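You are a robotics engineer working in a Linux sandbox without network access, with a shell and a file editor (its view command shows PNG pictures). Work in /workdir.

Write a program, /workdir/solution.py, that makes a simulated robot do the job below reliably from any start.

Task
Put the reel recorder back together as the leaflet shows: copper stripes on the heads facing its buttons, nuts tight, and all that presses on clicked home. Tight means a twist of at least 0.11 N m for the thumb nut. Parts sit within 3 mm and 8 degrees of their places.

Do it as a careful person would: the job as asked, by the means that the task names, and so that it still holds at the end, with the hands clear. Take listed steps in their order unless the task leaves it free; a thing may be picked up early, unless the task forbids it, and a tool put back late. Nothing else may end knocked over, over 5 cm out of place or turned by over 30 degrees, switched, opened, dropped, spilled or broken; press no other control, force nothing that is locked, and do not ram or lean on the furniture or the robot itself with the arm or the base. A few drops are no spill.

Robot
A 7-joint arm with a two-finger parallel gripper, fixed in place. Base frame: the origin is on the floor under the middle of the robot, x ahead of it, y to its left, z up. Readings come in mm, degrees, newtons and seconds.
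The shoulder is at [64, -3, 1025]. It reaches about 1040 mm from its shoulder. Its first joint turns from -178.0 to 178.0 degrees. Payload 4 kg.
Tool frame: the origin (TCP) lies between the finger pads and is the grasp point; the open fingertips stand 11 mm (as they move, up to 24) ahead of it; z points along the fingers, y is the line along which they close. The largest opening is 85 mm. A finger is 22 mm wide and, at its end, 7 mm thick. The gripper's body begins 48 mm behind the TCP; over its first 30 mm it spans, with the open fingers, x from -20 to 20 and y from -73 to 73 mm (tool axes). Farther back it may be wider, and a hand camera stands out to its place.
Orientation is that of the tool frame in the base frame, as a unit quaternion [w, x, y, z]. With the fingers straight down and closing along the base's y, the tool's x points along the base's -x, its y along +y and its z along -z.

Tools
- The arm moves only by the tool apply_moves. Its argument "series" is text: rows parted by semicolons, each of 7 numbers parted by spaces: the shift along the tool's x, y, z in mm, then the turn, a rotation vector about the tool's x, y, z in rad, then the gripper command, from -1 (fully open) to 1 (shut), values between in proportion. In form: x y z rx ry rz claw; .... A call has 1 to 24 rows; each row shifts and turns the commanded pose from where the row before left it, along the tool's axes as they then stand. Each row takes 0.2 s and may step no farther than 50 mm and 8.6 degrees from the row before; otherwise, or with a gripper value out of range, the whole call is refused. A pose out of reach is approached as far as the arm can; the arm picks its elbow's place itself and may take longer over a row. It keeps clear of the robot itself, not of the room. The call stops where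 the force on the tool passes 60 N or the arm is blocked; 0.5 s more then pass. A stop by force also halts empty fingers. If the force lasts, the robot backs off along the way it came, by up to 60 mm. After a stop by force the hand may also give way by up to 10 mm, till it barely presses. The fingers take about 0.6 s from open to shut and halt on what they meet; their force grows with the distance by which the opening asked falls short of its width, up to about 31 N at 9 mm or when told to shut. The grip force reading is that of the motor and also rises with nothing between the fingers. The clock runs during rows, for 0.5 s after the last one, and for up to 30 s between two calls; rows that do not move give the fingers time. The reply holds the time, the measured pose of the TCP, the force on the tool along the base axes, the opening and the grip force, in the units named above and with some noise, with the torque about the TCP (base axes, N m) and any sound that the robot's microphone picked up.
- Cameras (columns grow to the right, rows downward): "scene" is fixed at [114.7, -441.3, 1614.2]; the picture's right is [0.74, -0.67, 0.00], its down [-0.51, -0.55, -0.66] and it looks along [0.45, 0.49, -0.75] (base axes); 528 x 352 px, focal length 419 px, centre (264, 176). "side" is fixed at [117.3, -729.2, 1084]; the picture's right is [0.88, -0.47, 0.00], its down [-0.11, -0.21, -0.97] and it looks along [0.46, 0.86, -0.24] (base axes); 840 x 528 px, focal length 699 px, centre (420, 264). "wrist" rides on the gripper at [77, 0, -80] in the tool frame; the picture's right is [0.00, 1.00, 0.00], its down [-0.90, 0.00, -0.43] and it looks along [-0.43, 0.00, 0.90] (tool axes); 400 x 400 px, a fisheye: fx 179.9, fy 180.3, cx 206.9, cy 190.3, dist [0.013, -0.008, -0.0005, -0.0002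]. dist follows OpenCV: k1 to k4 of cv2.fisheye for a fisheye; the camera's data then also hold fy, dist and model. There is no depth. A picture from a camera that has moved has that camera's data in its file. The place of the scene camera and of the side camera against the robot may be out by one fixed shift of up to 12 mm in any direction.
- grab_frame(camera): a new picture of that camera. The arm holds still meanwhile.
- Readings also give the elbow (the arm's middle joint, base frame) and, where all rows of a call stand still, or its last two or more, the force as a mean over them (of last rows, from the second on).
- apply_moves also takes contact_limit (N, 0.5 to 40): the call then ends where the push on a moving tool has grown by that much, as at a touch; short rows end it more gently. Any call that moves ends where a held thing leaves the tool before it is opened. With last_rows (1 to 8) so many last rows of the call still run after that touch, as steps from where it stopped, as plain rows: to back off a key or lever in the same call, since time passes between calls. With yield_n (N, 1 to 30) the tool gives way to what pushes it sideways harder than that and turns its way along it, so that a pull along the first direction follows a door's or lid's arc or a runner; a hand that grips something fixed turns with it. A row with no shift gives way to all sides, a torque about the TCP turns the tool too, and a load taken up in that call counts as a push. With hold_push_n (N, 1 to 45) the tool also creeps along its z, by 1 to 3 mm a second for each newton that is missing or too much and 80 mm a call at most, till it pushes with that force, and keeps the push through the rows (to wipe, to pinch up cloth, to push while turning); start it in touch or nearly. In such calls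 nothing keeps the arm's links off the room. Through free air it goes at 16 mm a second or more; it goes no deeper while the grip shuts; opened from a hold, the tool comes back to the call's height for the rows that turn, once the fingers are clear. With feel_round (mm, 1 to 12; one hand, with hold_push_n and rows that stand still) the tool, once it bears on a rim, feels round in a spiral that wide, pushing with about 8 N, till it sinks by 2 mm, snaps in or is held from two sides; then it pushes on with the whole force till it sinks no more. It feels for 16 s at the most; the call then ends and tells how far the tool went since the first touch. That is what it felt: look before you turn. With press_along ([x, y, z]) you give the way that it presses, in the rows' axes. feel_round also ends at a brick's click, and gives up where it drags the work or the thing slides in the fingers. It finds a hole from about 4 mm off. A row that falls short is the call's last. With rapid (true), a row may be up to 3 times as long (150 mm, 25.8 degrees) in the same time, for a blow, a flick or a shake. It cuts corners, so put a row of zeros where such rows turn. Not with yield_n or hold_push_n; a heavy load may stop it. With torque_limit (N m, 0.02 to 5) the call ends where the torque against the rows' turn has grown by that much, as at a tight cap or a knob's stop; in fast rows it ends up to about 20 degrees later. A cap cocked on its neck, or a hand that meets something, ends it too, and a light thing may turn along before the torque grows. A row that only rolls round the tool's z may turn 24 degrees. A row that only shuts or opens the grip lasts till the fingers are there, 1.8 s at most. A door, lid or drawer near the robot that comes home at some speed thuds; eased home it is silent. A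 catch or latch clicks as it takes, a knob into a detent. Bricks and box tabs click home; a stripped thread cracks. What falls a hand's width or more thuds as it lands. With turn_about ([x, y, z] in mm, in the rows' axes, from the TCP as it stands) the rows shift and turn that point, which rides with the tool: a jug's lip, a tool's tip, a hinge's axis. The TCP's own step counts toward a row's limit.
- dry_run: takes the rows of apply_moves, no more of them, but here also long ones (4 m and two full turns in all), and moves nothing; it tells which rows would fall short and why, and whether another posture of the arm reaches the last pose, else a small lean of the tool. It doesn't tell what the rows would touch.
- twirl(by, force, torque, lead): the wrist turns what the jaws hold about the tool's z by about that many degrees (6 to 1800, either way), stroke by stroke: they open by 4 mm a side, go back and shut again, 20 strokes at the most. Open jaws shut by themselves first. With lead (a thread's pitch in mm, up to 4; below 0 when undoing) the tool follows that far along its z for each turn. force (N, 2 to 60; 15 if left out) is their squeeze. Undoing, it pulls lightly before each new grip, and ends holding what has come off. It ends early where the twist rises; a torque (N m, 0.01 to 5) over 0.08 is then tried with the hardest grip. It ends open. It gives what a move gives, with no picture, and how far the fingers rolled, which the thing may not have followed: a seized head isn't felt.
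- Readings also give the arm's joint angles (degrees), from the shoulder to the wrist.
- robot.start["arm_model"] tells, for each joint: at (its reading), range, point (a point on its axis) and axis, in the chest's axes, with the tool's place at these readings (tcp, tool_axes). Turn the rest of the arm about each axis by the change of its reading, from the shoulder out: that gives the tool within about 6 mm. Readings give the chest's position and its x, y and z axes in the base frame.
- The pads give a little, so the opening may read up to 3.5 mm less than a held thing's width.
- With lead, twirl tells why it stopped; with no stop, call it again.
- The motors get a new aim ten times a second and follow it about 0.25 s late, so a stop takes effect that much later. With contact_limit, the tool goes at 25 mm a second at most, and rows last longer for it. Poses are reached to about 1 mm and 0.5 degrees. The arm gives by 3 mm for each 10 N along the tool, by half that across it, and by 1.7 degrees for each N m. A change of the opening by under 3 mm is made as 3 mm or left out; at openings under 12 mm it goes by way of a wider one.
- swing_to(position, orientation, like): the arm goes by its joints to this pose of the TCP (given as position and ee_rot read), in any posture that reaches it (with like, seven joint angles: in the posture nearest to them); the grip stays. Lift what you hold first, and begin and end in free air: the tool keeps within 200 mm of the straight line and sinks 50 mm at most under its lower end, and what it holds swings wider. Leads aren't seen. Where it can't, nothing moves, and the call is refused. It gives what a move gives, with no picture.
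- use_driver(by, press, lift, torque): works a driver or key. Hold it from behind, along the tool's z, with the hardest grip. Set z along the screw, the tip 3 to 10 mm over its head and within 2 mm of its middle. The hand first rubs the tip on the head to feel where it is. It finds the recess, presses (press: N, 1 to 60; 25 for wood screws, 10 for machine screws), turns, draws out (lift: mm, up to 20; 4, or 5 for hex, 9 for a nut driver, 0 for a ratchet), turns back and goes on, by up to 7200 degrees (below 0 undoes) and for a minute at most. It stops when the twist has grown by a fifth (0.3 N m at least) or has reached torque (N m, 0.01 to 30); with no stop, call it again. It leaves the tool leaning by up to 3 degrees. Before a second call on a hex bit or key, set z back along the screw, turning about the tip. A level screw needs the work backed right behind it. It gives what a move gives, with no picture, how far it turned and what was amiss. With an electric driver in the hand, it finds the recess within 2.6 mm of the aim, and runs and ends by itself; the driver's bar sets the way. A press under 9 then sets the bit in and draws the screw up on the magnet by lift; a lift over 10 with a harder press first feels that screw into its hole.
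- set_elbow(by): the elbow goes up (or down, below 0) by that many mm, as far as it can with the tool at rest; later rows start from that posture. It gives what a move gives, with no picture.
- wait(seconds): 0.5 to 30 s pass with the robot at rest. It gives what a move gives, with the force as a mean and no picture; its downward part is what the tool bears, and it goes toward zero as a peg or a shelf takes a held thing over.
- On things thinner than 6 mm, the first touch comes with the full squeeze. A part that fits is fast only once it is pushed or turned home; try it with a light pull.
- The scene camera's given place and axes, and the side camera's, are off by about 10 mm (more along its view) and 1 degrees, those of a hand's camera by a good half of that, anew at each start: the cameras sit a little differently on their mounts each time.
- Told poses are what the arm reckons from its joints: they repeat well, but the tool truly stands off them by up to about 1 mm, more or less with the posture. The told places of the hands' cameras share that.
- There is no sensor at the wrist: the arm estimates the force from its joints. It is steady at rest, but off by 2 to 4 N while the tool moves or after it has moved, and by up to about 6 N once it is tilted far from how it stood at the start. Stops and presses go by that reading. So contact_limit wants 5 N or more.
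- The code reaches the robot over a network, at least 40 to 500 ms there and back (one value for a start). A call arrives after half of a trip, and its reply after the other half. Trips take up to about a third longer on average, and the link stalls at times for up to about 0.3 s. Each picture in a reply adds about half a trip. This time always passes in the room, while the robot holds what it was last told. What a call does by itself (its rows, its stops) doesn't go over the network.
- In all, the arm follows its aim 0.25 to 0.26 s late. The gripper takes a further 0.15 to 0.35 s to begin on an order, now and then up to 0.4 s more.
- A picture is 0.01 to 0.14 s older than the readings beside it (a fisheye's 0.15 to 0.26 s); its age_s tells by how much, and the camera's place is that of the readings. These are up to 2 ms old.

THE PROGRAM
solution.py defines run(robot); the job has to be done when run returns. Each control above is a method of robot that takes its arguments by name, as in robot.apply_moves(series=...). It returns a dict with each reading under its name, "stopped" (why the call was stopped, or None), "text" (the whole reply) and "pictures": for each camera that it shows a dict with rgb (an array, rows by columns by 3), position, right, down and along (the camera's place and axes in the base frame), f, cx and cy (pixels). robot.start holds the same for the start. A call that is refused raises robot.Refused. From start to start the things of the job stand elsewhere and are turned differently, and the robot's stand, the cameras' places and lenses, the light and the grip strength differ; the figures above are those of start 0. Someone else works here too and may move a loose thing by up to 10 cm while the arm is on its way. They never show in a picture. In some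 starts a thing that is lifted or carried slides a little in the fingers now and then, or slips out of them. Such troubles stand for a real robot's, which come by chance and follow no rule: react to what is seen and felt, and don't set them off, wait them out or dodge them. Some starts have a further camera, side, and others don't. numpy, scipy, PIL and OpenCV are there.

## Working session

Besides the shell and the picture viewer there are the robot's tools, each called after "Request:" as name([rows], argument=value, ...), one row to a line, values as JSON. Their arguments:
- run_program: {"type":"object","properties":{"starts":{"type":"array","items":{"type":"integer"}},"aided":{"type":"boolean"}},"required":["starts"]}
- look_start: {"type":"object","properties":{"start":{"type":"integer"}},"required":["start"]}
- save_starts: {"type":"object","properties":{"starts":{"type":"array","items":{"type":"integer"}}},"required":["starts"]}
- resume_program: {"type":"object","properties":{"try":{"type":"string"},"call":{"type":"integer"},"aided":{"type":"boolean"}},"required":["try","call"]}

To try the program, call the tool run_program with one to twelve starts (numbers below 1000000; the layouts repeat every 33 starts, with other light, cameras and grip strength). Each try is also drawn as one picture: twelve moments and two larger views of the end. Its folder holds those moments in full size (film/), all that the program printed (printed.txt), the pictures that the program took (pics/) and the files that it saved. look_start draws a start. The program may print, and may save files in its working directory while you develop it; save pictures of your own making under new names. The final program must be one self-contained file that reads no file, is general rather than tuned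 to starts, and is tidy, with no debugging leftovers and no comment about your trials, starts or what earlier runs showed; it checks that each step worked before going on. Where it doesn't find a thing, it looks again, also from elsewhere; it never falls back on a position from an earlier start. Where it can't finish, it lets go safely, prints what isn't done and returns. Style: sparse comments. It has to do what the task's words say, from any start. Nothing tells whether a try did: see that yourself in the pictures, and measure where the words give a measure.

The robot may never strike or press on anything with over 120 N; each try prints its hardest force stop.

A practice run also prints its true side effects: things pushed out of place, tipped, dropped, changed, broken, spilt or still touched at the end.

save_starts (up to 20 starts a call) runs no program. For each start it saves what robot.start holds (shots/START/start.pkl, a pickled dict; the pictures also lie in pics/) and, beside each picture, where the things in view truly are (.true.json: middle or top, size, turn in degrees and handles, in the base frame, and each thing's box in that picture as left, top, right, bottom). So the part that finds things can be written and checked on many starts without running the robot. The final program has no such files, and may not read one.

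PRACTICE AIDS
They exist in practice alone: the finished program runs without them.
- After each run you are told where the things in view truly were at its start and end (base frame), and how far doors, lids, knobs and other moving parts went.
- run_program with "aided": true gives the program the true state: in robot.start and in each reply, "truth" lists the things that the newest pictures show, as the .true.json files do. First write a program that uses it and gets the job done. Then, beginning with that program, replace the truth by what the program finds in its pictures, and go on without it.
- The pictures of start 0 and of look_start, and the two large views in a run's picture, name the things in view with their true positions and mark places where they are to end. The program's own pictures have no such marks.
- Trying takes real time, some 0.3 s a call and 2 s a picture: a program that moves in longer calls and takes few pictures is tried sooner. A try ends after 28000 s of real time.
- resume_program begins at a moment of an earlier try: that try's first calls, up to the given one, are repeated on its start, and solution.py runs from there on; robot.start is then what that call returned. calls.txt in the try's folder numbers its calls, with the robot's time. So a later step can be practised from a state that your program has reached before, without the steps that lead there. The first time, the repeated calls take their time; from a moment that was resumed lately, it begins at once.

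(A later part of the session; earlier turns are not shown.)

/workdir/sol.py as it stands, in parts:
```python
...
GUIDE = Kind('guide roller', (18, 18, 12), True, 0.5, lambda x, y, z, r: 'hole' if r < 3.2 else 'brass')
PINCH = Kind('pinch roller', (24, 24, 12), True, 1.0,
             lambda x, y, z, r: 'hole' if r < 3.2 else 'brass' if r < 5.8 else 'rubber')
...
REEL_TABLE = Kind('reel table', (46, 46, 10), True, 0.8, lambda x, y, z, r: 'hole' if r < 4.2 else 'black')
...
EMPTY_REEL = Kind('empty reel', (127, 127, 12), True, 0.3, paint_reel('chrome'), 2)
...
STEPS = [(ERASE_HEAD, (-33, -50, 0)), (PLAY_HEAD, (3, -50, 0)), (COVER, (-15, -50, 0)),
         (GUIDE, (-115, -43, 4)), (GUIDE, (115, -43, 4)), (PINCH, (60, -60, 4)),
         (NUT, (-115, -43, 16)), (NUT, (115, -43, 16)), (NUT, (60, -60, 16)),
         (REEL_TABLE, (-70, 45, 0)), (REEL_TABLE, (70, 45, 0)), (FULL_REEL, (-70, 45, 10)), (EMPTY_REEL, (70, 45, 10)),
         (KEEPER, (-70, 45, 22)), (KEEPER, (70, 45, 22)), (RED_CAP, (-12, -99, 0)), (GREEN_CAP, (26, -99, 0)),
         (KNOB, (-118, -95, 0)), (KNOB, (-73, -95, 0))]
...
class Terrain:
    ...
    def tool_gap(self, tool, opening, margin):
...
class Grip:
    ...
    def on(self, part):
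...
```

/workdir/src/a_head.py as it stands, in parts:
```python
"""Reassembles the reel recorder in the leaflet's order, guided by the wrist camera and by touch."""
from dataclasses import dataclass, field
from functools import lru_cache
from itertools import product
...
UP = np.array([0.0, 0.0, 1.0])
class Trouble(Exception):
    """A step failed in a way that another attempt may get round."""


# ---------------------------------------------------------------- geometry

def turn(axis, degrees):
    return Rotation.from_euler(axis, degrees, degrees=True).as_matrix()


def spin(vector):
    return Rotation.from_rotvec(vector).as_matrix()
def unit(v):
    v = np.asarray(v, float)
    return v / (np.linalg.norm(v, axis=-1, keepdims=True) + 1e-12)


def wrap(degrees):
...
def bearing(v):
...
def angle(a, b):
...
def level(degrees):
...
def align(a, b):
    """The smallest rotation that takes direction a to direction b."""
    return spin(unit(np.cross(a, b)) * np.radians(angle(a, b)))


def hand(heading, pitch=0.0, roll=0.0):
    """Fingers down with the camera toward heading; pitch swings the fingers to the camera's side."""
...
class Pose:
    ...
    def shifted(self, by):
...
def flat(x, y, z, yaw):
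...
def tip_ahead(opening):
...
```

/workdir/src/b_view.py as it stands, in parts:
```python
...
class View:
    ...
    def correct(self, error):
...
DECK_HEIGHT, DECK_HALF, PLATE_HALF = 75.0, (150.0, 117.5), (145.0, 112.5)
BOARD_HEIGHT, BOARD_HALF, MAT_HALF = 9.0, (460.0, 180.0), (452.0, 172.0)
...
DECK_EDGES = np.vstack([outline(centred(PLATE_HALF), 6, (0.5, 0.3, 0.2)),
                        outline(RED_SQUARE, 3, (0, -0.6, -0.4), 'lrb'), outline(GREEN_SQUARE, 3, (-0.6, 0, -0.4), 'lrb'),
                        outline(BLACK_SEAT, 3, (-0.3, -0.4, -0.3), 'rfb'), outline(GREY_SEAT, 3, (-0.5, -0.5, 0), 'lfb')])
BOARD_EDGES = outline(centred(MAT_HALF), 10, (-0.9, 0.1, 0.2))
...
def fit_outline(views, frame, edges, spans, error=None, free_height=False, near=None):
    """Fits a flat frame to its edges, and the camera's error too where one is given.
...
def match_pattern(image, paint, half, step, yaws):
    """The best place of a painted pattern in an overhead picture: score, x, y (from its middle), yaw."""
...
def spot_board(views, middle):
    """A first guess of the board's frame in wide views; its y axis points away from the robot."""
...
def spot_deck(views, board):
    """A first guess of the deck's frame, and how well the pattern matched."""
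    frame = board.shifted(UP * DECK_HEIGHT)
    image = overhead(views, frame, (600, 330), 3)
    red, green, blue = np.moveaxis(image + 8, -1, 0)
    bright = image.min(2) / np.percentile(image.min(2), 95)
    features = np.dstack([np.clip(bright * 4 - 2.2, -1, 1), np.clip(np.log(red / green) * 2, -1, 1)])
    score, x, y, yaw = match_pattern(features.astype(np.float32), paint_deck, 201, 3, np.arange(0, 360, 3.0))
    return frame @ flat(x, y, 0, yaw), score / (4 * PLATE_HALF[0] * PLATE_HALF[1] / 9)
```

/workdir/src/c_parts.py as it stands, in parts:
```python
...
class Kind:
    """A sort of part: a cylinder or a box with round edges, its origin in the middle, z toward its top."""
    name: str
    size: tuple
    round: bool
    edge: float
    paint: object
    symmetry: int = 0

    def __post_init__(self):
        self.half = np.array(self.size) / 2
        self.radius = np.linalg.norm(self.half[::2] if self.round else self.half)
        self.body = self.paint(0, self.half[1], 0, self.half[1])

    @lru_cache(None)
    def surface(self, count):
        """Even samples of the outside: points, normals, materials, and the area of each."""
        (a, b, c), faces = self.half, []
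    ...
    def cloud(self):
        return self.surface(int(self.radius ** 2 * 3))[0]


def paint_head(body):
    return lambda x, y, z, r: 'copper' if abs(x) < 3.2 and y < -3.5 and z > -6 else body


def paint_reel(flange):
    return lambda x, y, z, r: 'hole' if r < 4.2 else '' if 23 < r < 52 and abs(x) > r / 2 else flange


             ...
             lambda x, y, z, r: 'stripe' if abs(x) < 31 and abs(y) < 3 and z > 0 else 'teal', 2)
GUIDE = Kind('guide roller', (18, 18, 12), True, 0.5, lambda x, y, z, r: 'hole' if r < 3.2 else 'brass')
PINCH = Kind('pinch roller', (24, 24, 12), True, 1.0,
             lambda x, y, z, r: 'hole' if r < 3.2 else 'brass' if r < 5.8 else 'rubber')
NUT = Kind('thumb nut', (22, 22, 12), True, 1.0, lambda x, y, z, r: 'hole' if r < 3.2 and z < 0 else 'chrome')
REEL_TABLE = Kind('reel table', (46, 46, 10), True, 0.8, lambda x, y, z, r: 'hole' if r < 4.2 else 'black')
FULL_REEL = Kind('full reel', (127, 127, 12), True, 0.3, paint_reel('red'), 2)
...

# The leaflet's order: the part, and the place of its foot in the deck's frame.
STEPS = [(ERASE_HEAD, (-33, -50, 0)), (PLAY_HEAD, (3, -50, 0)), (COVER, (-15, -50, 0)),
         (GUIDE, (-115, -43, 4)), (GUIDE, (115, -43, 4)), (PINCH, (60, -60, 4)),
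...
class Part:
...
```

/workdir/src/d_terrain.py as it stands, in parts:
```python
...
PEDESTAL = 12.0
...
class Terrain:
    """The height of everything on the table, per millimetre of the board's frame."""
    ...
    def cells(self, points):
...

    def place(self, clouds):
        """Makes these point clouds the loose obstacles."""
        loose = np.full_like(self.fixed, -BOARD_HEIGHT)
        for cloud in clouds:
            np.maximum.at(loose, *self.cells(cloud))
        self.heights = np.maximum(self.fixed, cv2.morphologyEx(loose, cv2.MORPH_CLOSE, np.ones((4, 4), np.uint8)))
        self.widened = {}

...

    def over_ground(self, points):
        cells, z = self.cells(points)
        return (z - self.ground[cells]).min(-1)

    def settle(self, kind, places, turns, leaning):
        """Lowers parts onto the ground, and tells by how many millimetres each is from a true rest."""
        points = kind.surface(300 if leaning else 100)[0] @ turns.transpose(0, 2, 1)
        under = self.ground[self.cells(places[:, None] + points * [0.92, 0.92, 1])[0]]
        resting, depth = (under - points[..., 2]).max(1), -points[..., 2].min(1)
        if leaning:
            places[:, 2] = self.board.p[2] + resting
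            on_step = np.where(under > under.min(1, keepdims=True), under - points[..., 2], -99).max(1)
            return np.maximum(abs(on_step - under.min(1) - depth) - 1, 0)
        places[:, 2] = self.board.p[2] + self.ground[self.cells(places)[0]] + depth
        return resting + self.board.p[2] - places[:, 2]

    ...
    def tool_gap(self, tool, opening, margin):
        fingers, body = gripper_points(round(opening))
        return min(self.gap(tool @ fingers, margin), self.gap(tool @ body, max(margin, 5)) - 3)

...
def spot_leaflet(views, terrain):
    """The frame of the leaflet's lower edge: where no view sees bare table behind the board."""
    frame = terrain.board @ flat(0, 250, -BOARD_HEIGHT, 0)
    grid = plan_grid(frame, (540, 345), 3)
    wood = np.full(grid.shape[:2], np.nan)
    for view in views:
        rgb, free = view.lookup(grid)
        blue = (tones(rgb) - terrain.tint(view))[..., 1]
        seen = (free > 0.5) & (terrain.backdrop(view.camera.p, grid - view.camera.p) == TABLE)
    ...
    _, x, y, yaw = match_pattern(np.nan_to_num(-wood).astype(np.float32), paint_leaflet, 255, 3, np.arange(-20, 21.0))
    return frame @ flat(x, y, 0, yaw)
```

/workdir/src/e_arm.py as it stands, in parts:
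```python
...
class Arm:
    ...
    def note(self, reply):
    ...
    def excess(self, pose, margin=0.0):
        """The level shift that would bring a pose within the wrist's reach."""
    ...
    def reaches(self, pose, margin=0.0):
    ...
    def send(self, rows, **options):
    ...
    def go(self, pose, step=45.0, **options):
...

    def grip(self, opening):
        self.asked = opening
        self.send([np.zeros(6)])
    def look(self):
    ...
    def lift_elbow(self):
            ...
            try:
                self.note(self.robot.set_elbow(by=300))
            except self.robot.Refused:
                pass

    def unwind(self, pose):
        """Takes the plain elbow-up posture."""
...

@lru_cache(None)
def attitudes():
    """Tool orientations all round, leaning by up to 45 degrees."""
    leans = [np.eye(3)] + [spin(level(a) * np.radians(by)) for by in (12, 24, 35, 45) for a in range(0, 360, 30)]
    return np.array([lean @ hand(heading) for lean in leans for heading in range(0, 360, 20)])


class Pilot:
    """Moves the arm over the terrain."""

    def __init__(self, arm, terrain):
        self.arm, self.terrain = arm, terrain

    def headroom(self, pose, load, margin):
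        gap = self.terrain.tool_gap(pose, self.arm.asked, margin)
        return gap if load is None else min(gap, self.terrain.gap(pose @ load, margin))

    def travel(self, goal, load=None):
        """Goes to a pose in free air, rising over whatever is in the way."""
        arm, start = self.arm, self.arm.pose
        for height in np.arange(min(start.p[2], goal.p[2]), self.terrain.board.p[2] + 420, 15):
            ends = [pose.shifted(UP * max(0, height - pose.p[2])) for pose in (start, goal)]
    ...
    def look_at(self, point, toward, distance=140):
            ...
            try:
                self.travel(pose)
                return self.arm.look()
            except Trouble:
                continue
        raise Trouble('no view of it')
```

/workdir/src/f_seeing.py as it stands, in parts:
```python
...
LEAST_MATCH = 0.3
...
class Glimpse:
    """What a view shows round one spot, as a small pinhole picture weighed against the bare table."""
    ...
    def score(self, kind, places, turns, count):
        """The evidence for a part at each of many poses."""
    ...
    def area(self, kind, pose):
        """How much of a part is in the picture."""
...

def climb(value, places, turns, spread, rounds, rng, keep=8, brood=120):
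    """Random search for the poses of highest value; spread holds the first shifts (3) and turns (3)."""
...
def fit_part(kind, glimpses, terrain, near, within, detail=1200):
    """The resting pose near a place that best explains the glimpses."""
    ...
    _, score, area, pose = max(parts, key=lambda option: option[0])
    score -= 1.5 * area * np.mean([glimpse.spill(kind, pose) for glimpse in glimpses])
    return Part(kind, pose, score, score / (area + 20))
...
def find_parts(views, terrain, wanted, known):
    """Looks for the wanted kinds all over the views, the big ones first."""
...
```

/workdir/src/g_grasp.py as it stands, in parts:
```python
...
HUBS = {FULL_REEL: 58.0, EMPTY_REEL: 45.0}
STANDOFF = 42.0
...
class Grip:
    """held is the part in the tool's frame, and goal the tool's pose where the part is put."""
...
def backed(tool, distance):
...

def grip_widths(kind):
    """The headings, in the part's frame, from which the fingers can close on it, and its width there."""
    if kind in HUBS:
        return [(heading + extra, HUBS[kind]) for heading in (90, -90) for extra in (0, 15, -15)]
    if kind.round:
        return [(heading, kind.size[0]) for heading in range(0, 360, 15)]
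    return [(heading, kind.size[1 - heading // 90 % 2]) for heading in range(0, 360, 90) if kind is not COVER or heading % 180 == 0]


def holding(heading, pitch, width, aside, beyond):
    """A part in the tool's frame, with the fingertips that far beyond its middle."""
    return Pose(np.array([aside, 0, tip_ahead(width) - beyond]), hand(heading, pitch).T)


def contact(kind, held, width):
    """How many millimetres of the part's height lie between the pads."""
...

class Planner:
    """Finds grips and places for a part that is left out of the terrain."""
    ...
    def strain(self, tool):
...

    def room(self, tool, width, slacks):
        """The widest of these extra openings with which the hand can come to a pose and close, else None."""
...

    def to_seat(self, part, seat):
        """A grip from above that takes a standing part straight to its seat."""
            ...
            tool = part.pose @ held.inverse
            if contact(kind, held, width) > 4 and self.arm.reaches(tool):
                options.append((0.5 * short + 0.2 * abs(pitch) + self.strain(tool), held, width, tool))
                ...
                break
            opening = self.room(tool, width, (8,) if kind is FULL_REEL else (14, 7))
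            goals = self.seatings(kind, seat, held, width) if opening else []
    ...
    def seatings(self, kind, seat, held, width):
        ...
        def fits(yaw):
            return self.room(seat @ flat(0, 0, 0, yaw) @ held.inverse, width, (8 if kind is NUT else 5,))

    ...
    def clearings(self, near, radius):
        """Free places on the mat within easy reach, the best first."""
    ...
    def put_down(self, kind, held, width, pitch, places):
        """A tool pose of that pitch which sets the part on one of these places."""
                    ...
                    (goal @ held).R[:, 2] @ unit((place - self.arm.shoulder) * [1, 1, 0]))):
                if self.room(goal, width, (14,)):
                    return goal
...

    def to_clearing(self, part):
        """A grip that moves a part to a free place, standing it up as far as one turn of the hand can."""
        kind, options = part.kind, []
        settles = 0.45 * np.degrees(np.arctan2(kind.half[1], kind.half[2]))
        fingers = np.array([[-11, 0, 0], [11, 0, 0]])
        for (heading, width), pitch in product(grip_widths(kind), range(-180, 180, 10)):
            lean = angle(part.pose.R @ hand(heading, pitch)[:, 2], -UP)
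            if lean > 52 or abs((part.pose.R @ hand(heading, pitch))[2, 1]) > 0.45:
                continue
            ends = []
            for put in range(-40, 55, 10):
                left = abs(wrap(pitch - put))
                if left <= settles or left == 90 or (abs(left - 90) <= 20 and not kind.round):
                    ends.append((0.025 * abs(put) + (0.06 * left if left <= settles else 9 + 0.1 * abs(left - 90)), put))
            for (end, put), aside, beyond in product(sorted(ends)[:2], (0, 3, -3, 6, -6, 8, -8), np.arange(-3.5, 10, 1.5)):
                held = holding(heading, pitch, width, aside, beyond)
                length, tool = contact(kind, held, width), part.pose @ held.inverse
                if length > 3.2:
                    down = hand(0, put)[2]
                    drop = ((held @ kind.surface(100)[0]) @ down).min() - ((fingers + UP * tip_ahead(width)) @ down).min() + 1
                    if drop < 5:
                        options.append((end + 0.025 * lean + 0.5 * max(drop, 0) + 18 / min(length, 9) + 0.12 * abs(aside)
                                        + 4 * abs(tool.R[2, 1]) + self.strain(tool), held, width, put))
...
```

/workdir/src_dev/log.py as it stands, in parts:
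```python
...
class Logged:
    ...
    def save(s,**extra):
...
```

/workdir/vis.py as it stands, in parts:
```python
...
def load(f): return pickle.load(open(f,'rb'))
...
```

```bash
cd /workdir && python3 - <<'E'
s=open('src/g_grasp.py').read()
a=s.index("def grip_widths("); b=s.index("def holding(")
s=s[:a]+'''def grip_widths(kind):
    """The headings, in the part's frame, from which the fingers can close on it, and its width there."""
    if kind in HUBS:
        return [(heading + extra, HUBS[kind]) for heading in (90, -90) for extra in (0, 15, -15)]
    if kind.round:
        return [(heading, kind.size[0]) for heading in range(0, 360, 15)]
    return [(0, kind.size[1]), (90, kind.size[0]), (180, kind.size[1]), (270, kind.size[0])]


def slacks(width):
    """How much wider than a part the fingers may come at it, the best first."""
    return (8,) if width == HUBS[FULL_REEL] else (85 - width,) if width > 70 else (14, 7)


'''+s[b:]
a=s.index("class Planner:")
s=s[:a]+'''@lru_cache(None)
def relays(kind, heading, width, pitch):
    """Ways to hold a part at this pitch and set it down, standing if that can be: cost, aside, beyond, pitch of the hand."""
    settles, ends, ways = 0.45 * np.degrees(np.arctan2(kind.half[1], kind.half[2])), [], []
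    for put in range(-40, 55, 10):
        left = abs(wrap(pitch - put))
        if left <= settles:
            ends.append((0.025 * abs(put) + 0.06 * left, put))
        elif abs(left - 90) <= (0 if kind.round else 20):
            ends.append((0.025 * abs(put) + 9 + 0.1 * abs(left - 90), put))
    corners = np.array([[-11, 0, tip_ahead(width)], [11, 0, tip_ahead(width)]])
    for (end, put), aside, beyond in product(sorted(ends)[:2], (0, 3, -3, 6, -6, 8, -8), np.arange(-3.5, 10, 1.5)):
        held, upward = holding(heading, pitch, width, aside, beyond), hand(0, put)[2]
        length = contact(kind, held, width)
        drop = ((held @ kind.surface(100)[0]) @ upward).min() - (corners @ upward).min() + 1
        if length > 3.2 and drop < 5:
            ways.append((end + 0.5 * max(drop, 0) + 18 / min(length, 9) + 0.12 * abs(aside), aside, beyond, put))
    return ways


'''+s[a:]
a=s.index("    def room("); b=s.index("    def to_seat(")
s=s[:a]+'''    def room(self, tool, width, extras, margin=2):
        """The first of these extra openings with which the hand can come to a pose and close, else None."""
        gap = self.terrain.tool_gap
        if gap(tool, width, 1) > 0.7 and self.arm.reaches(tool) and self.arm.reaches(backed(tool, STANDOFF)):
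            for extra in extras:
                if all(gap(backed(tool, back), width + extra, margin) > 0.7 for back in (0, 8, 20)):
                    return width + extra
        return None

'''+s[b:]
s=s.replace("self.room(tool, width, (8,) if kind is FULL_REEL else (14, 7))","self.room(tool, width, slacks(width))")
s=s.replace("(8 if kind is NUT else 5,))","(8 if kind is NUT else 4,), 1)")
s=s.replace("if contact(kind, held, width) > 4 and self.arm.reaches(tool):","if width < 70 and contact(kind, held, width) > 4 and self.arm.reaches(tool):")
s=s.replace("if self.room(goal, width, (14,)):","if self.room(goal, width, slacks(width)[:1]):")
a=s.index("    def to_clearing(")
s=s[:a]+'''    def to_clearing(self, part):
        """A grip that moves a part to a free place, standing it up as far as one turn of the hand can."""
        kind, options = part.kind, []
        for (heading, width), pitch in product(grip_widths(kind), range(-180, 180, 10)):
            tool = Pose(part.pose.p, part.pose.R @ hand(heading, pitch))
            lean, askew = angle(tool.R[:, 2], -UP), abs(tool.R[2, 1])
            if lean < 52 and askew < 0.45 and self.arm.reaches(tool, -25):
                base = 0.025 * lean + 4 * askew + self.strain(tool) + 2 * (width > 70)
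                options += [(base + cost, heading, pitch, width, *way)
                            for cost, *way in relays(kind, 0 if kind.round else heading, width, pitch)]
        places, best = self.clearings(part.pose.p, kind.radius), (np.inf, None)
        for cost, heading, pitch, width, aside, beyond, put in sorted(options):
            if cost > best[0] or not places:
                break
            held = holding(heading, pitch, width, aside, beyond)
            opening = self.room(part.pose @ held.inverse, width, slacks(width))
            cost += 1.5 * (opening == width + 7)
            goal = self.put_down(kind, held, width, put, places) if opening and cost < best[0] else None
            if goal:
                best = (cost, Grip(held, width, opening, goal))
        return best[1]
'''
open('src/g_grasp.py','w').write(s)
s=open('src/d_terrain.py').read()
s=s.replace('''        return min(self.gap(tool @ fingers, margin), self.gap(tool @ body, max(margin, 5)) - 3)''','''        low = self.gap(tool @ fingers, margin)
        return low if low < 0 else min(low, self.gap(tool @ body, max(margin, 5)) - 3)''')
open('src/d_terrain.py','w').write(s)
s=open('src/c_parts.py').read()
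s=s.replace('''    symmetry: int = 0
''','''    symmetry: int = 0
    two_faced: bool = False
''')
s=s.replace("""lambda x, y, z, r: 'hole' if r < 3.2 else 'brass')""","""lambda x, y, z, r: 'hole' if r < 3.2 else 'brass', 0, True)""")
s=s.replace("""else 'rubber')""","""else 'rubber', 0, True)""").replace("""r < 4.2 else 'black')""","""r < 4.2 else 'black', 0, True)""")
s=s.replace('''        return self.surface(int(self.radius ** 2 * 3))[0]
''','''        return self.surface(int(self.radius ** 2 * 3))[0]

    def like(self, pose, other):
        """Of all poses that look the same, the one turned most like the other."""
        if self.symmetry:
            turns = [pose.R @ turn('z', yaw) for yaw in range(0, 360, 360 // self.symmetry)]
            return Pose(pose.p, max(turns, key=lambda R: (R * other.R).sum()))
        top = pose.R[:, 2] * (-1 if self.two_faced and pose.R[:, 2] @ other.R[:, 2] < 0 else 1)
        return Pose(pose.p, align(other.R[:, 2], top) @ other.R)
''')
open('src/c_parts.py','w').write(s)
s=open('src/a_head.py').read()
s=s.replace('''    return spin(unit(np.cross(a, b)) * np.radians(angle(a, b)))''','''    return spin(unit(np.cross(a, np.add(b, (3e-7, 2e-7, 1e-7)))) * np.radians(angle(a, b)))''')
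s=s.replace("+ 1e-12)","+ 1e-15)")
open('src/a_head.py','w').write(s)
s=open('src/f_seeing.py').read()
s=s.replace('''def climb(''','''def match(kind, pose, glimpse):
    """The mean evidence per pixel for a part at a pose."""
    return glimpse.score(kind, pose.p[None], pose.R[None], 600)[0] / (glimpse.area(kind, pose) + 20)


def climb(''')
s=s.replace('''    score -= 1.5 * area''','''    if kind.two_faced:
        # A part that has toppled off the board has its top away from it.
        local = terrain.board.inverse @ pose.p
        outward = terrain.board.R @ (local - np.clip(local, (-430, -150, -99), (430, 150, 99)))
        pose = kind.like(pose, Pose(pose.p, align(UP, UP + unit(outward))))
    score -= 1.5 * area''')
open('src/f_seeing.py','w').write(s)
E
cat > src/h_job.py <<'E'

# ---------------------------------------------------------------- the bench

OVERVIEWS = [[(400, 0, 0), (400, 150, 70), (400, -150, -70)], [(520, 0, 0), (430, 330, 50), (430, -330, -50)]]
SURVEY = [(u, -150) for u in (-420, -250, -85, 85, 250, 420)] + [(420, 90), (240, 90), (-240, 90), (-420, 90)]
WIDER_SURVEY = [(-480, -20), (-330, -40), (-380, 260), (-170, -120), (0, -130), (170, -120), (330, -40), (480, -20), (380, 260)]


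class Bench:
    """What is known of the board, the deck and the parts, and the looking that keeps it true."""

    def __init__(self, arm):
        self.arm = arm
        self.loose, self.seated, self.stands = [], [], []
        self.terrain = None

    def overview(self):
        """Finds board, deck and leaflet from high up."""
        arm, views = self.arm, []
        arm.rise(1130)
        arm.unwind(Pose(np.array([400.0, 0, 1130]), hand(0, 20)))
        for stations in OVERVIEWS:
            for x, y, heading in stations:
                arm.go(Pose(np.array([x, y, 1130.0]), hand(heading, 20)))
                views.append(arm.look())
            board = self.terrain.board if self.terrain else spot_board(views, np.array([450, 0, 749.0]))
            deck, _, agree = fit_outline(views, spot_deck(views, board), DECK_EDGES, [6, 4, 2], free_height=not self.terrain)
            if agree > 100:
                self.chart(board, deck, views)
                return views
        raise Trouble('the deck is not in sight')

    def chart(self, board, deck, views=None):
        if self.terrain:
            moved = deck @ self.terrain.deck.inverse
            for part in self.seated:
                part.pose = moved @ part.pose
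        leaflet = spot_leaflet(views, Terrain(board, deck)) if views else self.terrain.leaflet
        self.terrain = Terrain(board, deck, leaflet)
        self.pilot, self.planner = Pilot(self.arm, self.terrain), Planner(self.arm, self.terrain)
        self.update()

    def others(self, part=None):
        return [other for other in self.loose + self.seated + self.stands if other is not part]

    def update(self, without=None, unknown=False):
        """Puts the parts into the terrain; with unknown, anything may lie anywhere."""
        self.terrain.place([part.cloud for part in self.others(without)], 36 if unknown else 0)

    def calibrate(self):
        """Learns how the wrist camera sits from views all round the deck."""
        arm, overview, views = self.arm, self.overview(), []
        board, deck = self.terrain.board, self.terrain.deck
        self.update(unknown=True)
        out = bearing(deck.p - arm.shoulder)
        for heading, pitch, roll in [(0, 25, 0), (0, -20, 0), (0, 0, 22), (75, 20, 0), (130, -15, 0),
                                     (-75, -15, 0), (-75, 20, 0), (0, 0, -22)]:
            R = hand(out + heading, pitch, roll)
            pose = Pose(deck.p - level(out) * 25 - R[:, 2] * 100, R)
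            pose = pose.shifted(arm.excess(pose, 15))
            if self.pilot.headroom(pose, None, 12) > 10:
                with suppress(Trouble):
                    self.pilot.travel(pose)
                    views.append(arm.look())
        if len(views) < 4:
            raise Trouble('too few views of the deck')
        deck, arm.camera_error, agree = fit_outline(views, deck, DECK_EDGES, [12, 8, 5, 3, 2, 2], np.zeros(10), True)
        if agree < 90 * len(views):
            raise Trouble('the views of the deck disagree')
        for view in overview:
            view.correct(arm.camera_error)
        board, _, _ = fit_outline(overview, flat(*board.p[:2], deck.p[2] - DECK_HEIGHT, board.yaw), BOARD_EDGES, [6, 3])
        self.chart(board, deck, overview + views)

    def tour(self, points, distance=185):
        views = []
        self.update(unknown=True)
        for point in points:
            with suppress(Trouble):
                views.append(self.pilot.look_at(point, UP + 0.15 * unit(self.arm.shoulder - point), distance))
        return views

    def survey(self, wanted):
        """Takes stock of all loose parts anew."""
        board = self.terrain.board
        views = self.tour([board @ (u, v, 30) for u, v in SURVEY])
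        board, _, _ = fit_outline(views, board, BOARD_EDGES, [4, 2])
        self.chart(board, self.terrain.deck)
        self.loose = []
        self.search(views, wanted)
        if self.missing(wanted):
            views += self.tour([board @ (u, v, 30) for u, v in WIDER_SURVEY], 160)
            views += self.tour([self.terrain.deck @ (u, 0, 40) for u in (-80, 80)], 140)
            self.search(views, wanted)
        if not self.stands:
            self.stands = [Part(STAND, part.pose.shifted(-UP * (part.kind.half[2] + STAND.half[2])))
                           for part in self.loose if part.kind in HUBS and part.pose.p[2] > board.p[2] + PEDESTAL]
        self.update()

    def missing(self, wanted):
        left = list(wanted)
        for part in self.loose:
            with suppress(ValueError):
                left.remove(part.kind)
        return left

    def search(self, views, wanted):
        self.loose += find_parts(views, self.terrain, self.missing(wanted), self.others())
        self.update()

    def search_near(self, point, wanted):
        """Looks for missing parts round a point, then everywhere."""
        out, ground = bearing(point - self.arm.shoulder), self.terrain.ground_at(point)
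        points = [np.r_[point[:2], ground + 30] + level(out + a) * 65 for a in (180, 60, -60)]
        self.search(self.tour(points, 170), wanted)
        if self.missing(wanted):
            self.survey(wanted)

    def glimpse(self, view, part):
        half = part.kind.radius + 16
        return Glimpse(view, self.terrain, part.pose.p, half, max(0.7, half / 65), self.others(part))

    def refit(self, part, views):
        """Moves a part to where the views show it; forgets it where the newest does not."""
        glimpses = [self.glimpse(view, part) for view in views]
        fitted = fit_part(part.kind, glimpses, self.terrain, part.pose.p, 5)
        if fitted.match < LEAST_MATCH or match(part.kind, fitted.pose, glimpses[-1]) < 0:
            self.loose.remove(part)
            raise Lost(part.pose.p)
        part.pose, part.match = part.kind.like(fitted.pose, part.pose), fitted.match

    def inspect(self, part):
        """Looks closely at a part, from several sides unless it plainly stands on even ground."""
        views, out = [], bearing(part.pose.p - self.arm.shoulder)
        for aside in (60, -60, 180):
            toward = UP + 0.6 * level(out + aside)
            if part.pose.tilt > 55 and aside != 180:
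                toward = UP + 0.85 * np.sign(aside) * part.pose.R[:, 2]
            with suppress(NoView):
                views.append(self.pilot.look_at(part.pose.p, toward if aside != 180 else UP, 135 + part.kind.radius / 2))
                self.refit(part, views)
                self.update()
                if part.pose.tilt < 1 and not self.terrain.uneven(part.pose.p, part.kind.radius + 3):
                    break
        return views
E
python3 - <<'E'
s=open('/workdir/src/a_head.py').read()
s=s.replace("from dataclasses import dataclass, field\n","from contextlib import suppress\nfrom dataclasses import dataclass\n")
s=s.replace('''may get round."""
''','''may get round."""


class NoView(Trouble):
    """The camera cannot be brought to see a place."""


class Lost(Trouble):
    """A part is no longer at the place given."""
''')
open('/workdir/src/a_head.py','w').write(s)
s=open('/workdir/src/b_view.py').read()
s=s.replace('''"""A first guess of the deck's frame, and how well the pattern matched."""''','''"""A first guess of the deck's frame."""''')
s=s.replace("    score, x, y, yaw = match_pattern(features","    _, x, y, yaw = match_pattern(features").replace("    return frame @ flat(x, y, 0, yaw), score / (4 * PLATE_HALF[0] * PLATE_HALF[1] / 9)","    return frame @ flat(x, y, 0, yaw)")
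open('/workdir/src/b_view.py','w').write(s)
s=open('/workdir/src/c_parts.py').read()
s=s.replace('''
# The leaflet's order''','''STAND = Kind("reel's stand", (44, 44, 12), True, 0.5, lambda x, y, z, r: 'black')

# The leaflet's order''')
open('/workdir/src/c_parts.py','w').write(s)
s=open('/workdir/src/d_terrain.py').read()
s=s.replace('''    def place(self, clouds):
        """Makes these point clouds the loose obstacles."""
        loose = np.full_like(self.fixed, -BOARD_HEIGHT)
''','''    def place(self, clouds, blanket=0):
        """Makes these point clouds the loose obstacles, and a blanket of that height over all the ground."""
        loose = self.ground + blanket
''')
s=s.replace('''        self.heights = np.maximum(self.fixed, cv2.morphologyEx(loose, cv2.MORPH_CLOSE, np.ones((4, 4), np.uint8)))''','''        self.heights = np.maximum(self.fixed, cv2.morphologyEx(loose, cv2.MORPH_CLOSE, np.ones((5, 5), np.uint8)))''')
a=s.index("    def over_ground("); b=s.index("    def settle(")
s=s[:a]+'''    def ground_at(self, point):
        return self.board.p[2] + self.ground[self.cells(point)[0]]

    def uneven(self, point, radius):
        return np.ptp(self.ground_at(point + radius * np.array([level(a) for a in range(0, 360, 20)]))) > 0

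'''+s[b:]
open('/workdir/src/d_terrain.py','w').write(s)
s=open('/workdir/src/e_arm.py').read()
s=s.replace("raise Trouble('no view of it')","raise NoView('the camera cannot get there')")
s=s.replace('''    def grip(self, opening):''','''    def rise(self, height):
        pose = self.pose.shifted(UP * max(0, height - self.pose.p[2]))
        self.go(pose.shifted(self.excess(pose)))

    def grip(self, opening):''')
s=s.replace('''            try:
                self.note(self.robot.set_elbow(by=300))
            except self.robot.Refused:
                pass
''','''            with suppress(self.robot.Refused):
                self.note(self.robot.set_elbow(by=300))
''')
s=s.replace('''            try:
                self.travel(pose)
                return self.arm.look()
            except Trouble:
                continue
''','''            with suppress(Trouble):
                self.travel(pose)
                return self.arm.look()
''')
open('/workdir/src/e_arm.py','w').write(s)
E
./build.sh; export OMP_NUM_THREADS=1; time python3 t13.py 49 | tr '|' '\n' | grep -v short
```

```text
runs/012_start16 
 play head: MOVE tilt 0 lean 0->0 left 0 contact 10.3 +14 drop 0.4 0.5s 
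 head cover: MOVE tilt 15 lean 15->0 left 0 contact 9.4 +14 drop 0.4 0.3s 
 reel table: MOVE tilt 24 lean 19->30 left 10 contact 9.0 +14 drop 0.4 0.2s 
 reel keeper: MOVE tilt 89 lean 40->40 left 10 contact 8.7 +7 drop 0.4 0.3s 
runs/009_start24 
 head cover: MOVE tilt 0 lean 0->0 left 0 contact 9.4 +7 drop 0.4 0.6s 
 pinch roller: MOVE tilt 0 lean 10->10 left 0 contact 7.8 +14 drop 0.4 0.2s 
 reel table: MOVE tilt 16 lean 8->10 left 10 contact 7.1 +14 drop 0.4 0.2s 
 reel table: MOVE tilt 16 lean 10->0 left 10 contact 8.2 +14 drop 0.4 0.1s 
 green cap: MOVE tilt 40 lean 10->40 left 10 contact 6.0 +14 drop 0.4 0.2s /workdir/sol.py:643: RuntimeWarning: invalid value encountered in arccos
  droop = np.arccos((span ** 2 + self.fore ** 2 - self.upper ** 2) / (2 * span * self.fore))
/workdir/sol.py:643: RuntimeWarning: invalid value encountered in arccos
  droop = np.arccos((span ** 2 + self.fore ** 2 - self.upper ** 2) / (2 * span * self.fore))

real	0m4.039s
user	0m6.718s
sys	0m0.590s
```

```bash
cd /workdir && python3 - <<'E'
s=open('src/e_arm.py').read()
s=s.replace("droop = np.arccos((span ** 2 + self.fore ** 2 - self.upper ** 2) / (2 * span * self.fore))","droop = np.arccos(min((span ** 2 + self.fore ** 2 - self.upper ** 2) / (2 * span * self.fore), 1))")
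s=s.replace('''    def rise(self, height):''','''    def ease(self, pose, limit=10):
        """Goes slowly, and tells whether it got there without a touch."""
        self.go(pose, 5, contact_limit=limit)
        return not self.stopped

    def rise(self, height):''')
open('src/e_arm.py','w').write(s)
E
cat > src/i_job.py <<'E'

# ---------------------------------------------------------------- the job

class Job:
    def __init__(self, robot):
        self.arm = Arm(robot)
        self.bench = Bench(self.arm)
        self.todo = list(STEPS)
        self.carried = None

    @property
    def wanted(self):
        return [kind for kind, _ in self.todo]

    def seat(self):
        kind, (u, v, foot) = self.todo[0]
        return self.bench.terrain.deck @ flat(u, v, foot + kind.half[2], 0)

    def pick(self, part, grip, views):
        """Takes a part after a last look from just above it."""
        arm, bench = self.arm, self.bench
        arm.asked = grip.opening
        bench.update()
        bench.pilot.travel(backed(grip.on(part), STANDOFF))
        before = part.pose
        bench.refit(part, views + [arm.look()])
        bench.update(part)
        tool = grip.on(part)
        if angle(before.R[:, 2], part.pose.R[:, 2]) > 12 or bench.terrain.tool_gap(tool, grip.opening, 1) < -1.5:
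            raise Trouble('the %s lies otherwise than it seemed' % part.kind.name)
        arm.go(backed(tool, STANDOFF - 12))
        if not arm.ease(tool) and np.linalg.norm(arm.pose.p - tool.p) > 1.5:
            raise Trouble('the fingers met something beside the %s' % part.kind.name)
        arm.grip(0)
        if not -4.5 < arm.opening - grip.width < 2:
            raise Trouble('a bad grip on the %s' % part.kind.name)
        bench.loose.remove(part)
        self.carried = part, grip
        if not arm.ease(arm.pose.shifted(UP * 14), 15):
            raise Trouble('the %s did not come up' % part.kind.name)

    def carry(self, goal):
        part, grip = self.carried
        self.bench.pilot.travel(goal, grip.held @ part.kind.surface(300)[0])

    def release(self, opening):
        arm = self.arm
        arm.grip(opening)
        self.carried = None
        arm.ease(backed(arm.pose, 12))
        arm.go(backed(arm.pose, 25))

    def put_down(self, goal):
        arm, (part, grip) = self.arm, self.carried
        self.carry(goal.shifted(UP * 22))
        arm.ease(goal, 8)
        part.pose = arm.pose @ grip.held
        if part.pose.tilt < 45:
            part.pose = Pose(part.pose.p, align(part.pose.R[:, 2], UP) @ part.pose.R)
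        self.bench.loose.append(part)
        self.release(grip.width + slacks(grip.width)[0])
        self.bench.update()

    def fetch(self):
        """Takes the next part in a grip that suits its seat, moving it or its neighbours first where needed."""
        bench, kind = self.bench, self.todo[0][0]
        while kind not in [part.kind for part in bench.loose]:
            raise Lost(self.arm.pose.p)
        part = min((part for part in bench.loose if part.kind is kind), key=lambda part: np.linalg.norm(part.pose.p - self.seat().p))
        for _ in range(5):
            views = bench.inspect(part)
            bench.update(part)
            grip = bench.planner.to_seat(part, self.seat()) if part.pose.tilt < 3 else None
            if grip:
                return self.pick(part, grip, views)
            grip = bench.planner.to_clearing(part)
            if not grip:
                raise Trouble('no grip')
            self.pick(part, grip, views)
            self.put_down(grip.goal)
        raise Trouble('the %s will not stand' % kind.name)

    def hover(self):
        """Brings the carried part over its seat; returns the tool's pose at the seat."""
        arm, bench, (part, grip) = self.arm, self.bench, self.carried
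        local = bench.terrain.deck.inverse @ grip.goal
        lift = 7 - bench.terrain.gap(grip.goal @ grip.held @ part.kind.cloud, 2)
        self.carry(grip.goal.shifted(UP * lift))
        view = arm.look()
        deck, _, agree = fit_outline([view], bench.terrain.deck, DECK_EDGES, [4, 2, 2], near=local.p[:2])
        self.note = deck, agree, lift
        return deck @ local, lift
E
cat > src_dev/state.py <<'E'


BYNAME={k.name:k for k in [k for k,_ in STEPS]+[STAND]}
def P2(p): return (p.p,p.R)
def dump(job,tag):
    b=job.bench; T=b.terrain; L=lambda ps:[(p.kind.name,P2(p.pose)) for p in ps]
    st=dict(error=job.arm.camera_error,mount=P2(job.arm.mount),board=P2(T.board),deck=P2(T.deck),leaflet=P2(T.leaflet),loose=L(b.loose),seated=L(b.seated),stands=L(b.stands),todo=len(job.todo),asked=job.arm.asked,
      carried=job.carried and (job.carried[0].kind.name,P2(job.carried[1].held),job.carried[1].width,job.carried[1].opening,P2(job.carried[1].goal)),geo=(job.arm.shoulder,job.arm.upper,job.arm.fore,job.arm.wrist))
    _pk.dump(st,open('state_%03d_%s.pkl'%(job.arm.robot.n,tag),'wb')); return st
def restore(robot,f):
    st=_pk.load(open(f,'rb')); job=Job.__new__(Job); a=job.arm=Arm.__new__(Arm); a.robot=robot
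    a.shoulder,a.upper,a.fore,a.wrist=st['geo']; a.mount=Pose(*st['mount']); a.camera_error=st['error']; a.asked=st['asked']
    if 'position' in robot.start: a.note(robot.start)
    else: a.note(robot.wait(seconds=.5))
    b=job.bench=Bench(a); L=lambda ps:[Part(BYNAME[n],Pose(*p)) for n,p in ps]
    b.loose,b.seated,b.stands=L(st['loose']),L(st['seated']),L(st['stands']); b.terrain=Terrain(Pose(*st['board']),Pose(*st['deck']),Pose(*st['leaflet'])); b.chart(b.terrain.board,b.terrain.deck)
    job.todo=STEPS[len(STEPS)-st['todo']:]; c=st['carried']
    job.carried=c and (Part(BYNAME[c[0]],a.pose@Pose(*c[1])),Grip(Pose(*c[1]),c[2],c[3],Pose(*c[4])))
    return job
E
cat > build.sh <<'E'
#!/bin/bash
cd /workdir; cat src/*.py > sol.py
if [ -n "$1" ]; then cat sol.py src_dev/log.py src_dev/state.py src_dev/$1.py > solution.py; else cp sol.py solution.py; fi
python3 -c "import solution"
E
cat > src_dev/x1.py <<'E'

def run(robot):
    robot=Logged(robot); job=Job(robot); arm=job.arm; b=job.bench
    try:
        b.calibrate(); b.survey(job.wanted); print(len(b.loose),'parts'); dump(job,'survey')
        while job.todo:
            kind=job.todo[0][0]
            try: job.fetch()
            except Lost as e:
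                print('lost',kind.name); b.search_near(e.args[0],job.wanted); continue
            goal,lift=job.hover(); part,grip=job.carried; dump(job,kind.name.replace(' ','_'))
            d=b.terrain.deck; print(robot.n,kind.name,'w',arm.opening,'deck',(job.note[0].p-d.p)[:2].round(1),job.note[1],'lift %.0f'%lift,end=' ')
            arm.go(goal.shifted(UP*(lift-3))); arm.ease(goal.shifted(-UP*1),7); h=arm.pose.p[2]-goal.p[2]; print('h %.1f'%h,arm.heard,end=' ')
            if kind is NUT:
                r=arm.note(robot.twirl(by=1800,force=15,torque=.14,lead=1.25)); print('| h %.1f'%(arm.pose.p[2]-goal.p[2]),r['text'][:200])
                r=arm.note(robot.twirl(by=1800,force=15,torque=.14,lead=1.25)); print('| h %.1f'%(arm.pose.p[2]-goal.p[2]),r['text'][:200],end=' ')
            elif h>1 or kind not in (GUIDE,PINCH,REEL_TABLE,FULL_REEL,EMPTY_REEL):
                r=arm.send([np.zeros(6)]*3,hold_push_n=35,feel_round=3); print('| feel h %.1f'%(arm.pose.p[2]-goal.p[2]),(arm.pose.p-goal.p)[:2].round(1),arm.heard,arm.force,arm.stopped,end=' ')
            print()
            job.release(grip.width+(8 if kind is NUT else 5)); b.seated.append(Part(kind,goal@grip.held)); job.todo.pop(0); b.update()
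    finally:
        robot.save(error=arm.camera_error,deck=P2(b.terrain.deck),board=P2(b.terrain.board))
E
./build.sh x1
```

```text
(no output)
```

Request:
run_program(starts=[14], aided=true)

```text
start 14: the program crashed; ended at 599 s after 246 calls; force stops 0; side effects: none; picture: runs/013_start14/film.png
truly, at the start (base frame, mm): reel recorder deck middle [573.0, 177.0, 804.0], turned -90.0 degrees; reel table middle [718.0, 605.0, 754.0], turned -22.0 degrees; full tape reel middle [640.0, 432.0, 767.0], turned -90.0 degrees; guide roller middle [350.0, 390.0, 746.0], turned 54.0 degrees; reel table middle [690.0, -186.0, 754.0], turned -77.0 degrees; empty tape reel middle [636.0, -78.0, 767.0], turned -90.0 degrees; guide roller middle [421.0, -112.0, 755.0], turned 118.0 degrees; pinch roller middle [437.0, -267.0, 755.0], turned 159.0 degrees; reel keeper middle [380.0, 578.0, 759.0], turned 133.0 degrees; control knob middle [375.0, 531.0, 757.0], turned -174.0 degrees; reel keeper middle [436.0, -169.0, 759.0], turned 24.0 degrees; control knob middle [410.0, 624.0, 757.0], turned 155.0 degrees; thumb nut middle [350.0, 324.0, 746.0], turned 37.0 degrees; thumb nut middle [377.0, -7.0, 755.0], turned 109.0 degrees; thumb nut middle [401.0, 100.0, 755.0], turned 63.0 degrees; erase head middle [549.0, 470.0, 759.0], turned 52.0 degrees
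truly, at the end (base frame, mm): reel recorder deck middle [573.0, 178.0, 804.0], turned -90.0 degrees; reel table middle [718.0, 605.0, 754.0], turned -22.0 degrees; full tape reel middle [640.0, 432.0, 767.0], turned -90.0 degrees; guide roller middle [532.0, 293.0, 834.0], turned 97.0 degrees; reel table middle [690.0, -186.0, 754.0], turned -77.0 degrees; empty tape reel middle [636.0, -78.0, 767.0], turned -90.0 degrees; guide roller middle [529.0, 63.0, 834.0], turned 148.0 degrees; pinch roller middle [513.0, 118.0, 834.0], turned -154.0 degrees; reel keeper middle [380.0, 578.0, 759.0], turned 133.0 degrees; control knob middle [375.0, 531.0, 757.0], turned -174.0 degrees; reel keeper middle [436.0, -168.0, 759.0], turned 24.0 degrees; control knob middle [410.0, 624.0, 757.0], turned 155.0 degrees; thumb nut middle [531.0, 293.0, 848.0], turned 84.0 degrees; thumb nut middle [377.0, -7.0, 755.0], turned 109.0 degrees; thumb nut middle [401.0, 100.0, 755.0], turned 63.0 degrees; erase head middle [524.0, 211.0, 834.0], turned -90.0 degrees
19 parts
64 erase head w 18.0 deck [ 0.2 -0. ] 131 lift 15 h 6.0  | feel h -3.0 [ 0.4 -0.5] snap [-1.95 -2.58 10.12] stopped in row 3: it sank and bears again, or is held from two sides; the commanded pose is now the measured one 
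82 play head w 18.0 deck [-0.   0.5] 121 lift 15 h 8.7  | feel h -2.9 [ 0.6 -0.7] snap [-1.33 -2.2  10.52] stopped in row 3: it sank and bears again, or is held from two sides; the commanded pose is now the measured one 
120 head cover w 36.0 deck [ 0.6 -0.6] 102 lift 27 h 0.9  | feel h -0.4 [-0. -1.] snap [-0.64 -0.72  7.84] stopped in row 3: it sank and bears again, or is held from two sides; the commanded pose is now the measured one 
136 guide roller w 16.7 deck [-0.5 -0.3] 99 lift 28 h 4.3  | feel h -5.4 [1.8 0.5]  [ 1.3  -0.83  8.06] stopped in row 3: it sank and bears again, or is held from two sides; the commanded pose is now the measured one 
152 guide roller w 18.0 deck [-0.1  0.1] 105 lift 28 h 0.4  
173 pinch roller w 23.5 deck [-2.3 -0.2] 89 lift 28 h 21.2  | feel h -2.8 [ 2.5 -0.1]  [-0.55 -0.81  8.33] stopped in row 3: it sank and bears again, or is held from two sides; the commanded pose is now the measured one 
209 thumb nut w 21.8 deck [-0.4  0.1] 102 lift 16 h 6.7  | h 4.7 t: 490.2
position: [531.0, 293.0, 870.6]
ee_rot: [0.005, -0.168, 0.986, -0.005]
ft_force: [0.3, -0.4, -1.0]
mean force: [0.27, -0.41, -1.03]
torque: [-0.09, -0.03, 0.07]
gripper_width: 32.3
grasp_forc
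| h 3.2 t: 561.3
position: [530.8, 292.6, 869.1]
ee_rot: [0.001, -0.164, 0.986, -0.005]
ft_force: [-0.3, -0.7, -0.9]
mean force: [-0.37, -0.8, -0.84]
torque: [0.05, -0.2, 0.08]
gripper_width: 32.3
grasp_force 
real 839 s, in calls 813 s
Traceback (most recent call last):
  File "solution.py", line 1477, in run
    try: job.fetch()
         ~~~~~~~~~^^
  File "solution.py", line 1414, in fetch
    return self.pick(part, grip, views)
           ~~~~~~~~~^^^^^^^^^^^^^^^^^^^
  File "solution.py", line 1363, in pick
    bench.pilot.travel(backed(grip.on(part), STANDOFF))
    ~~~~~~~~~~~~~~~~~~^^^^^^^^^^^^^^^^^^^^^^^^^^^^^^^^^
  File "solution.py", line 765, in travel
    raise Trouble('the arm fell short: %s' % arm.stopped)
<run_path>.Trouble: the arm fell short: None
```

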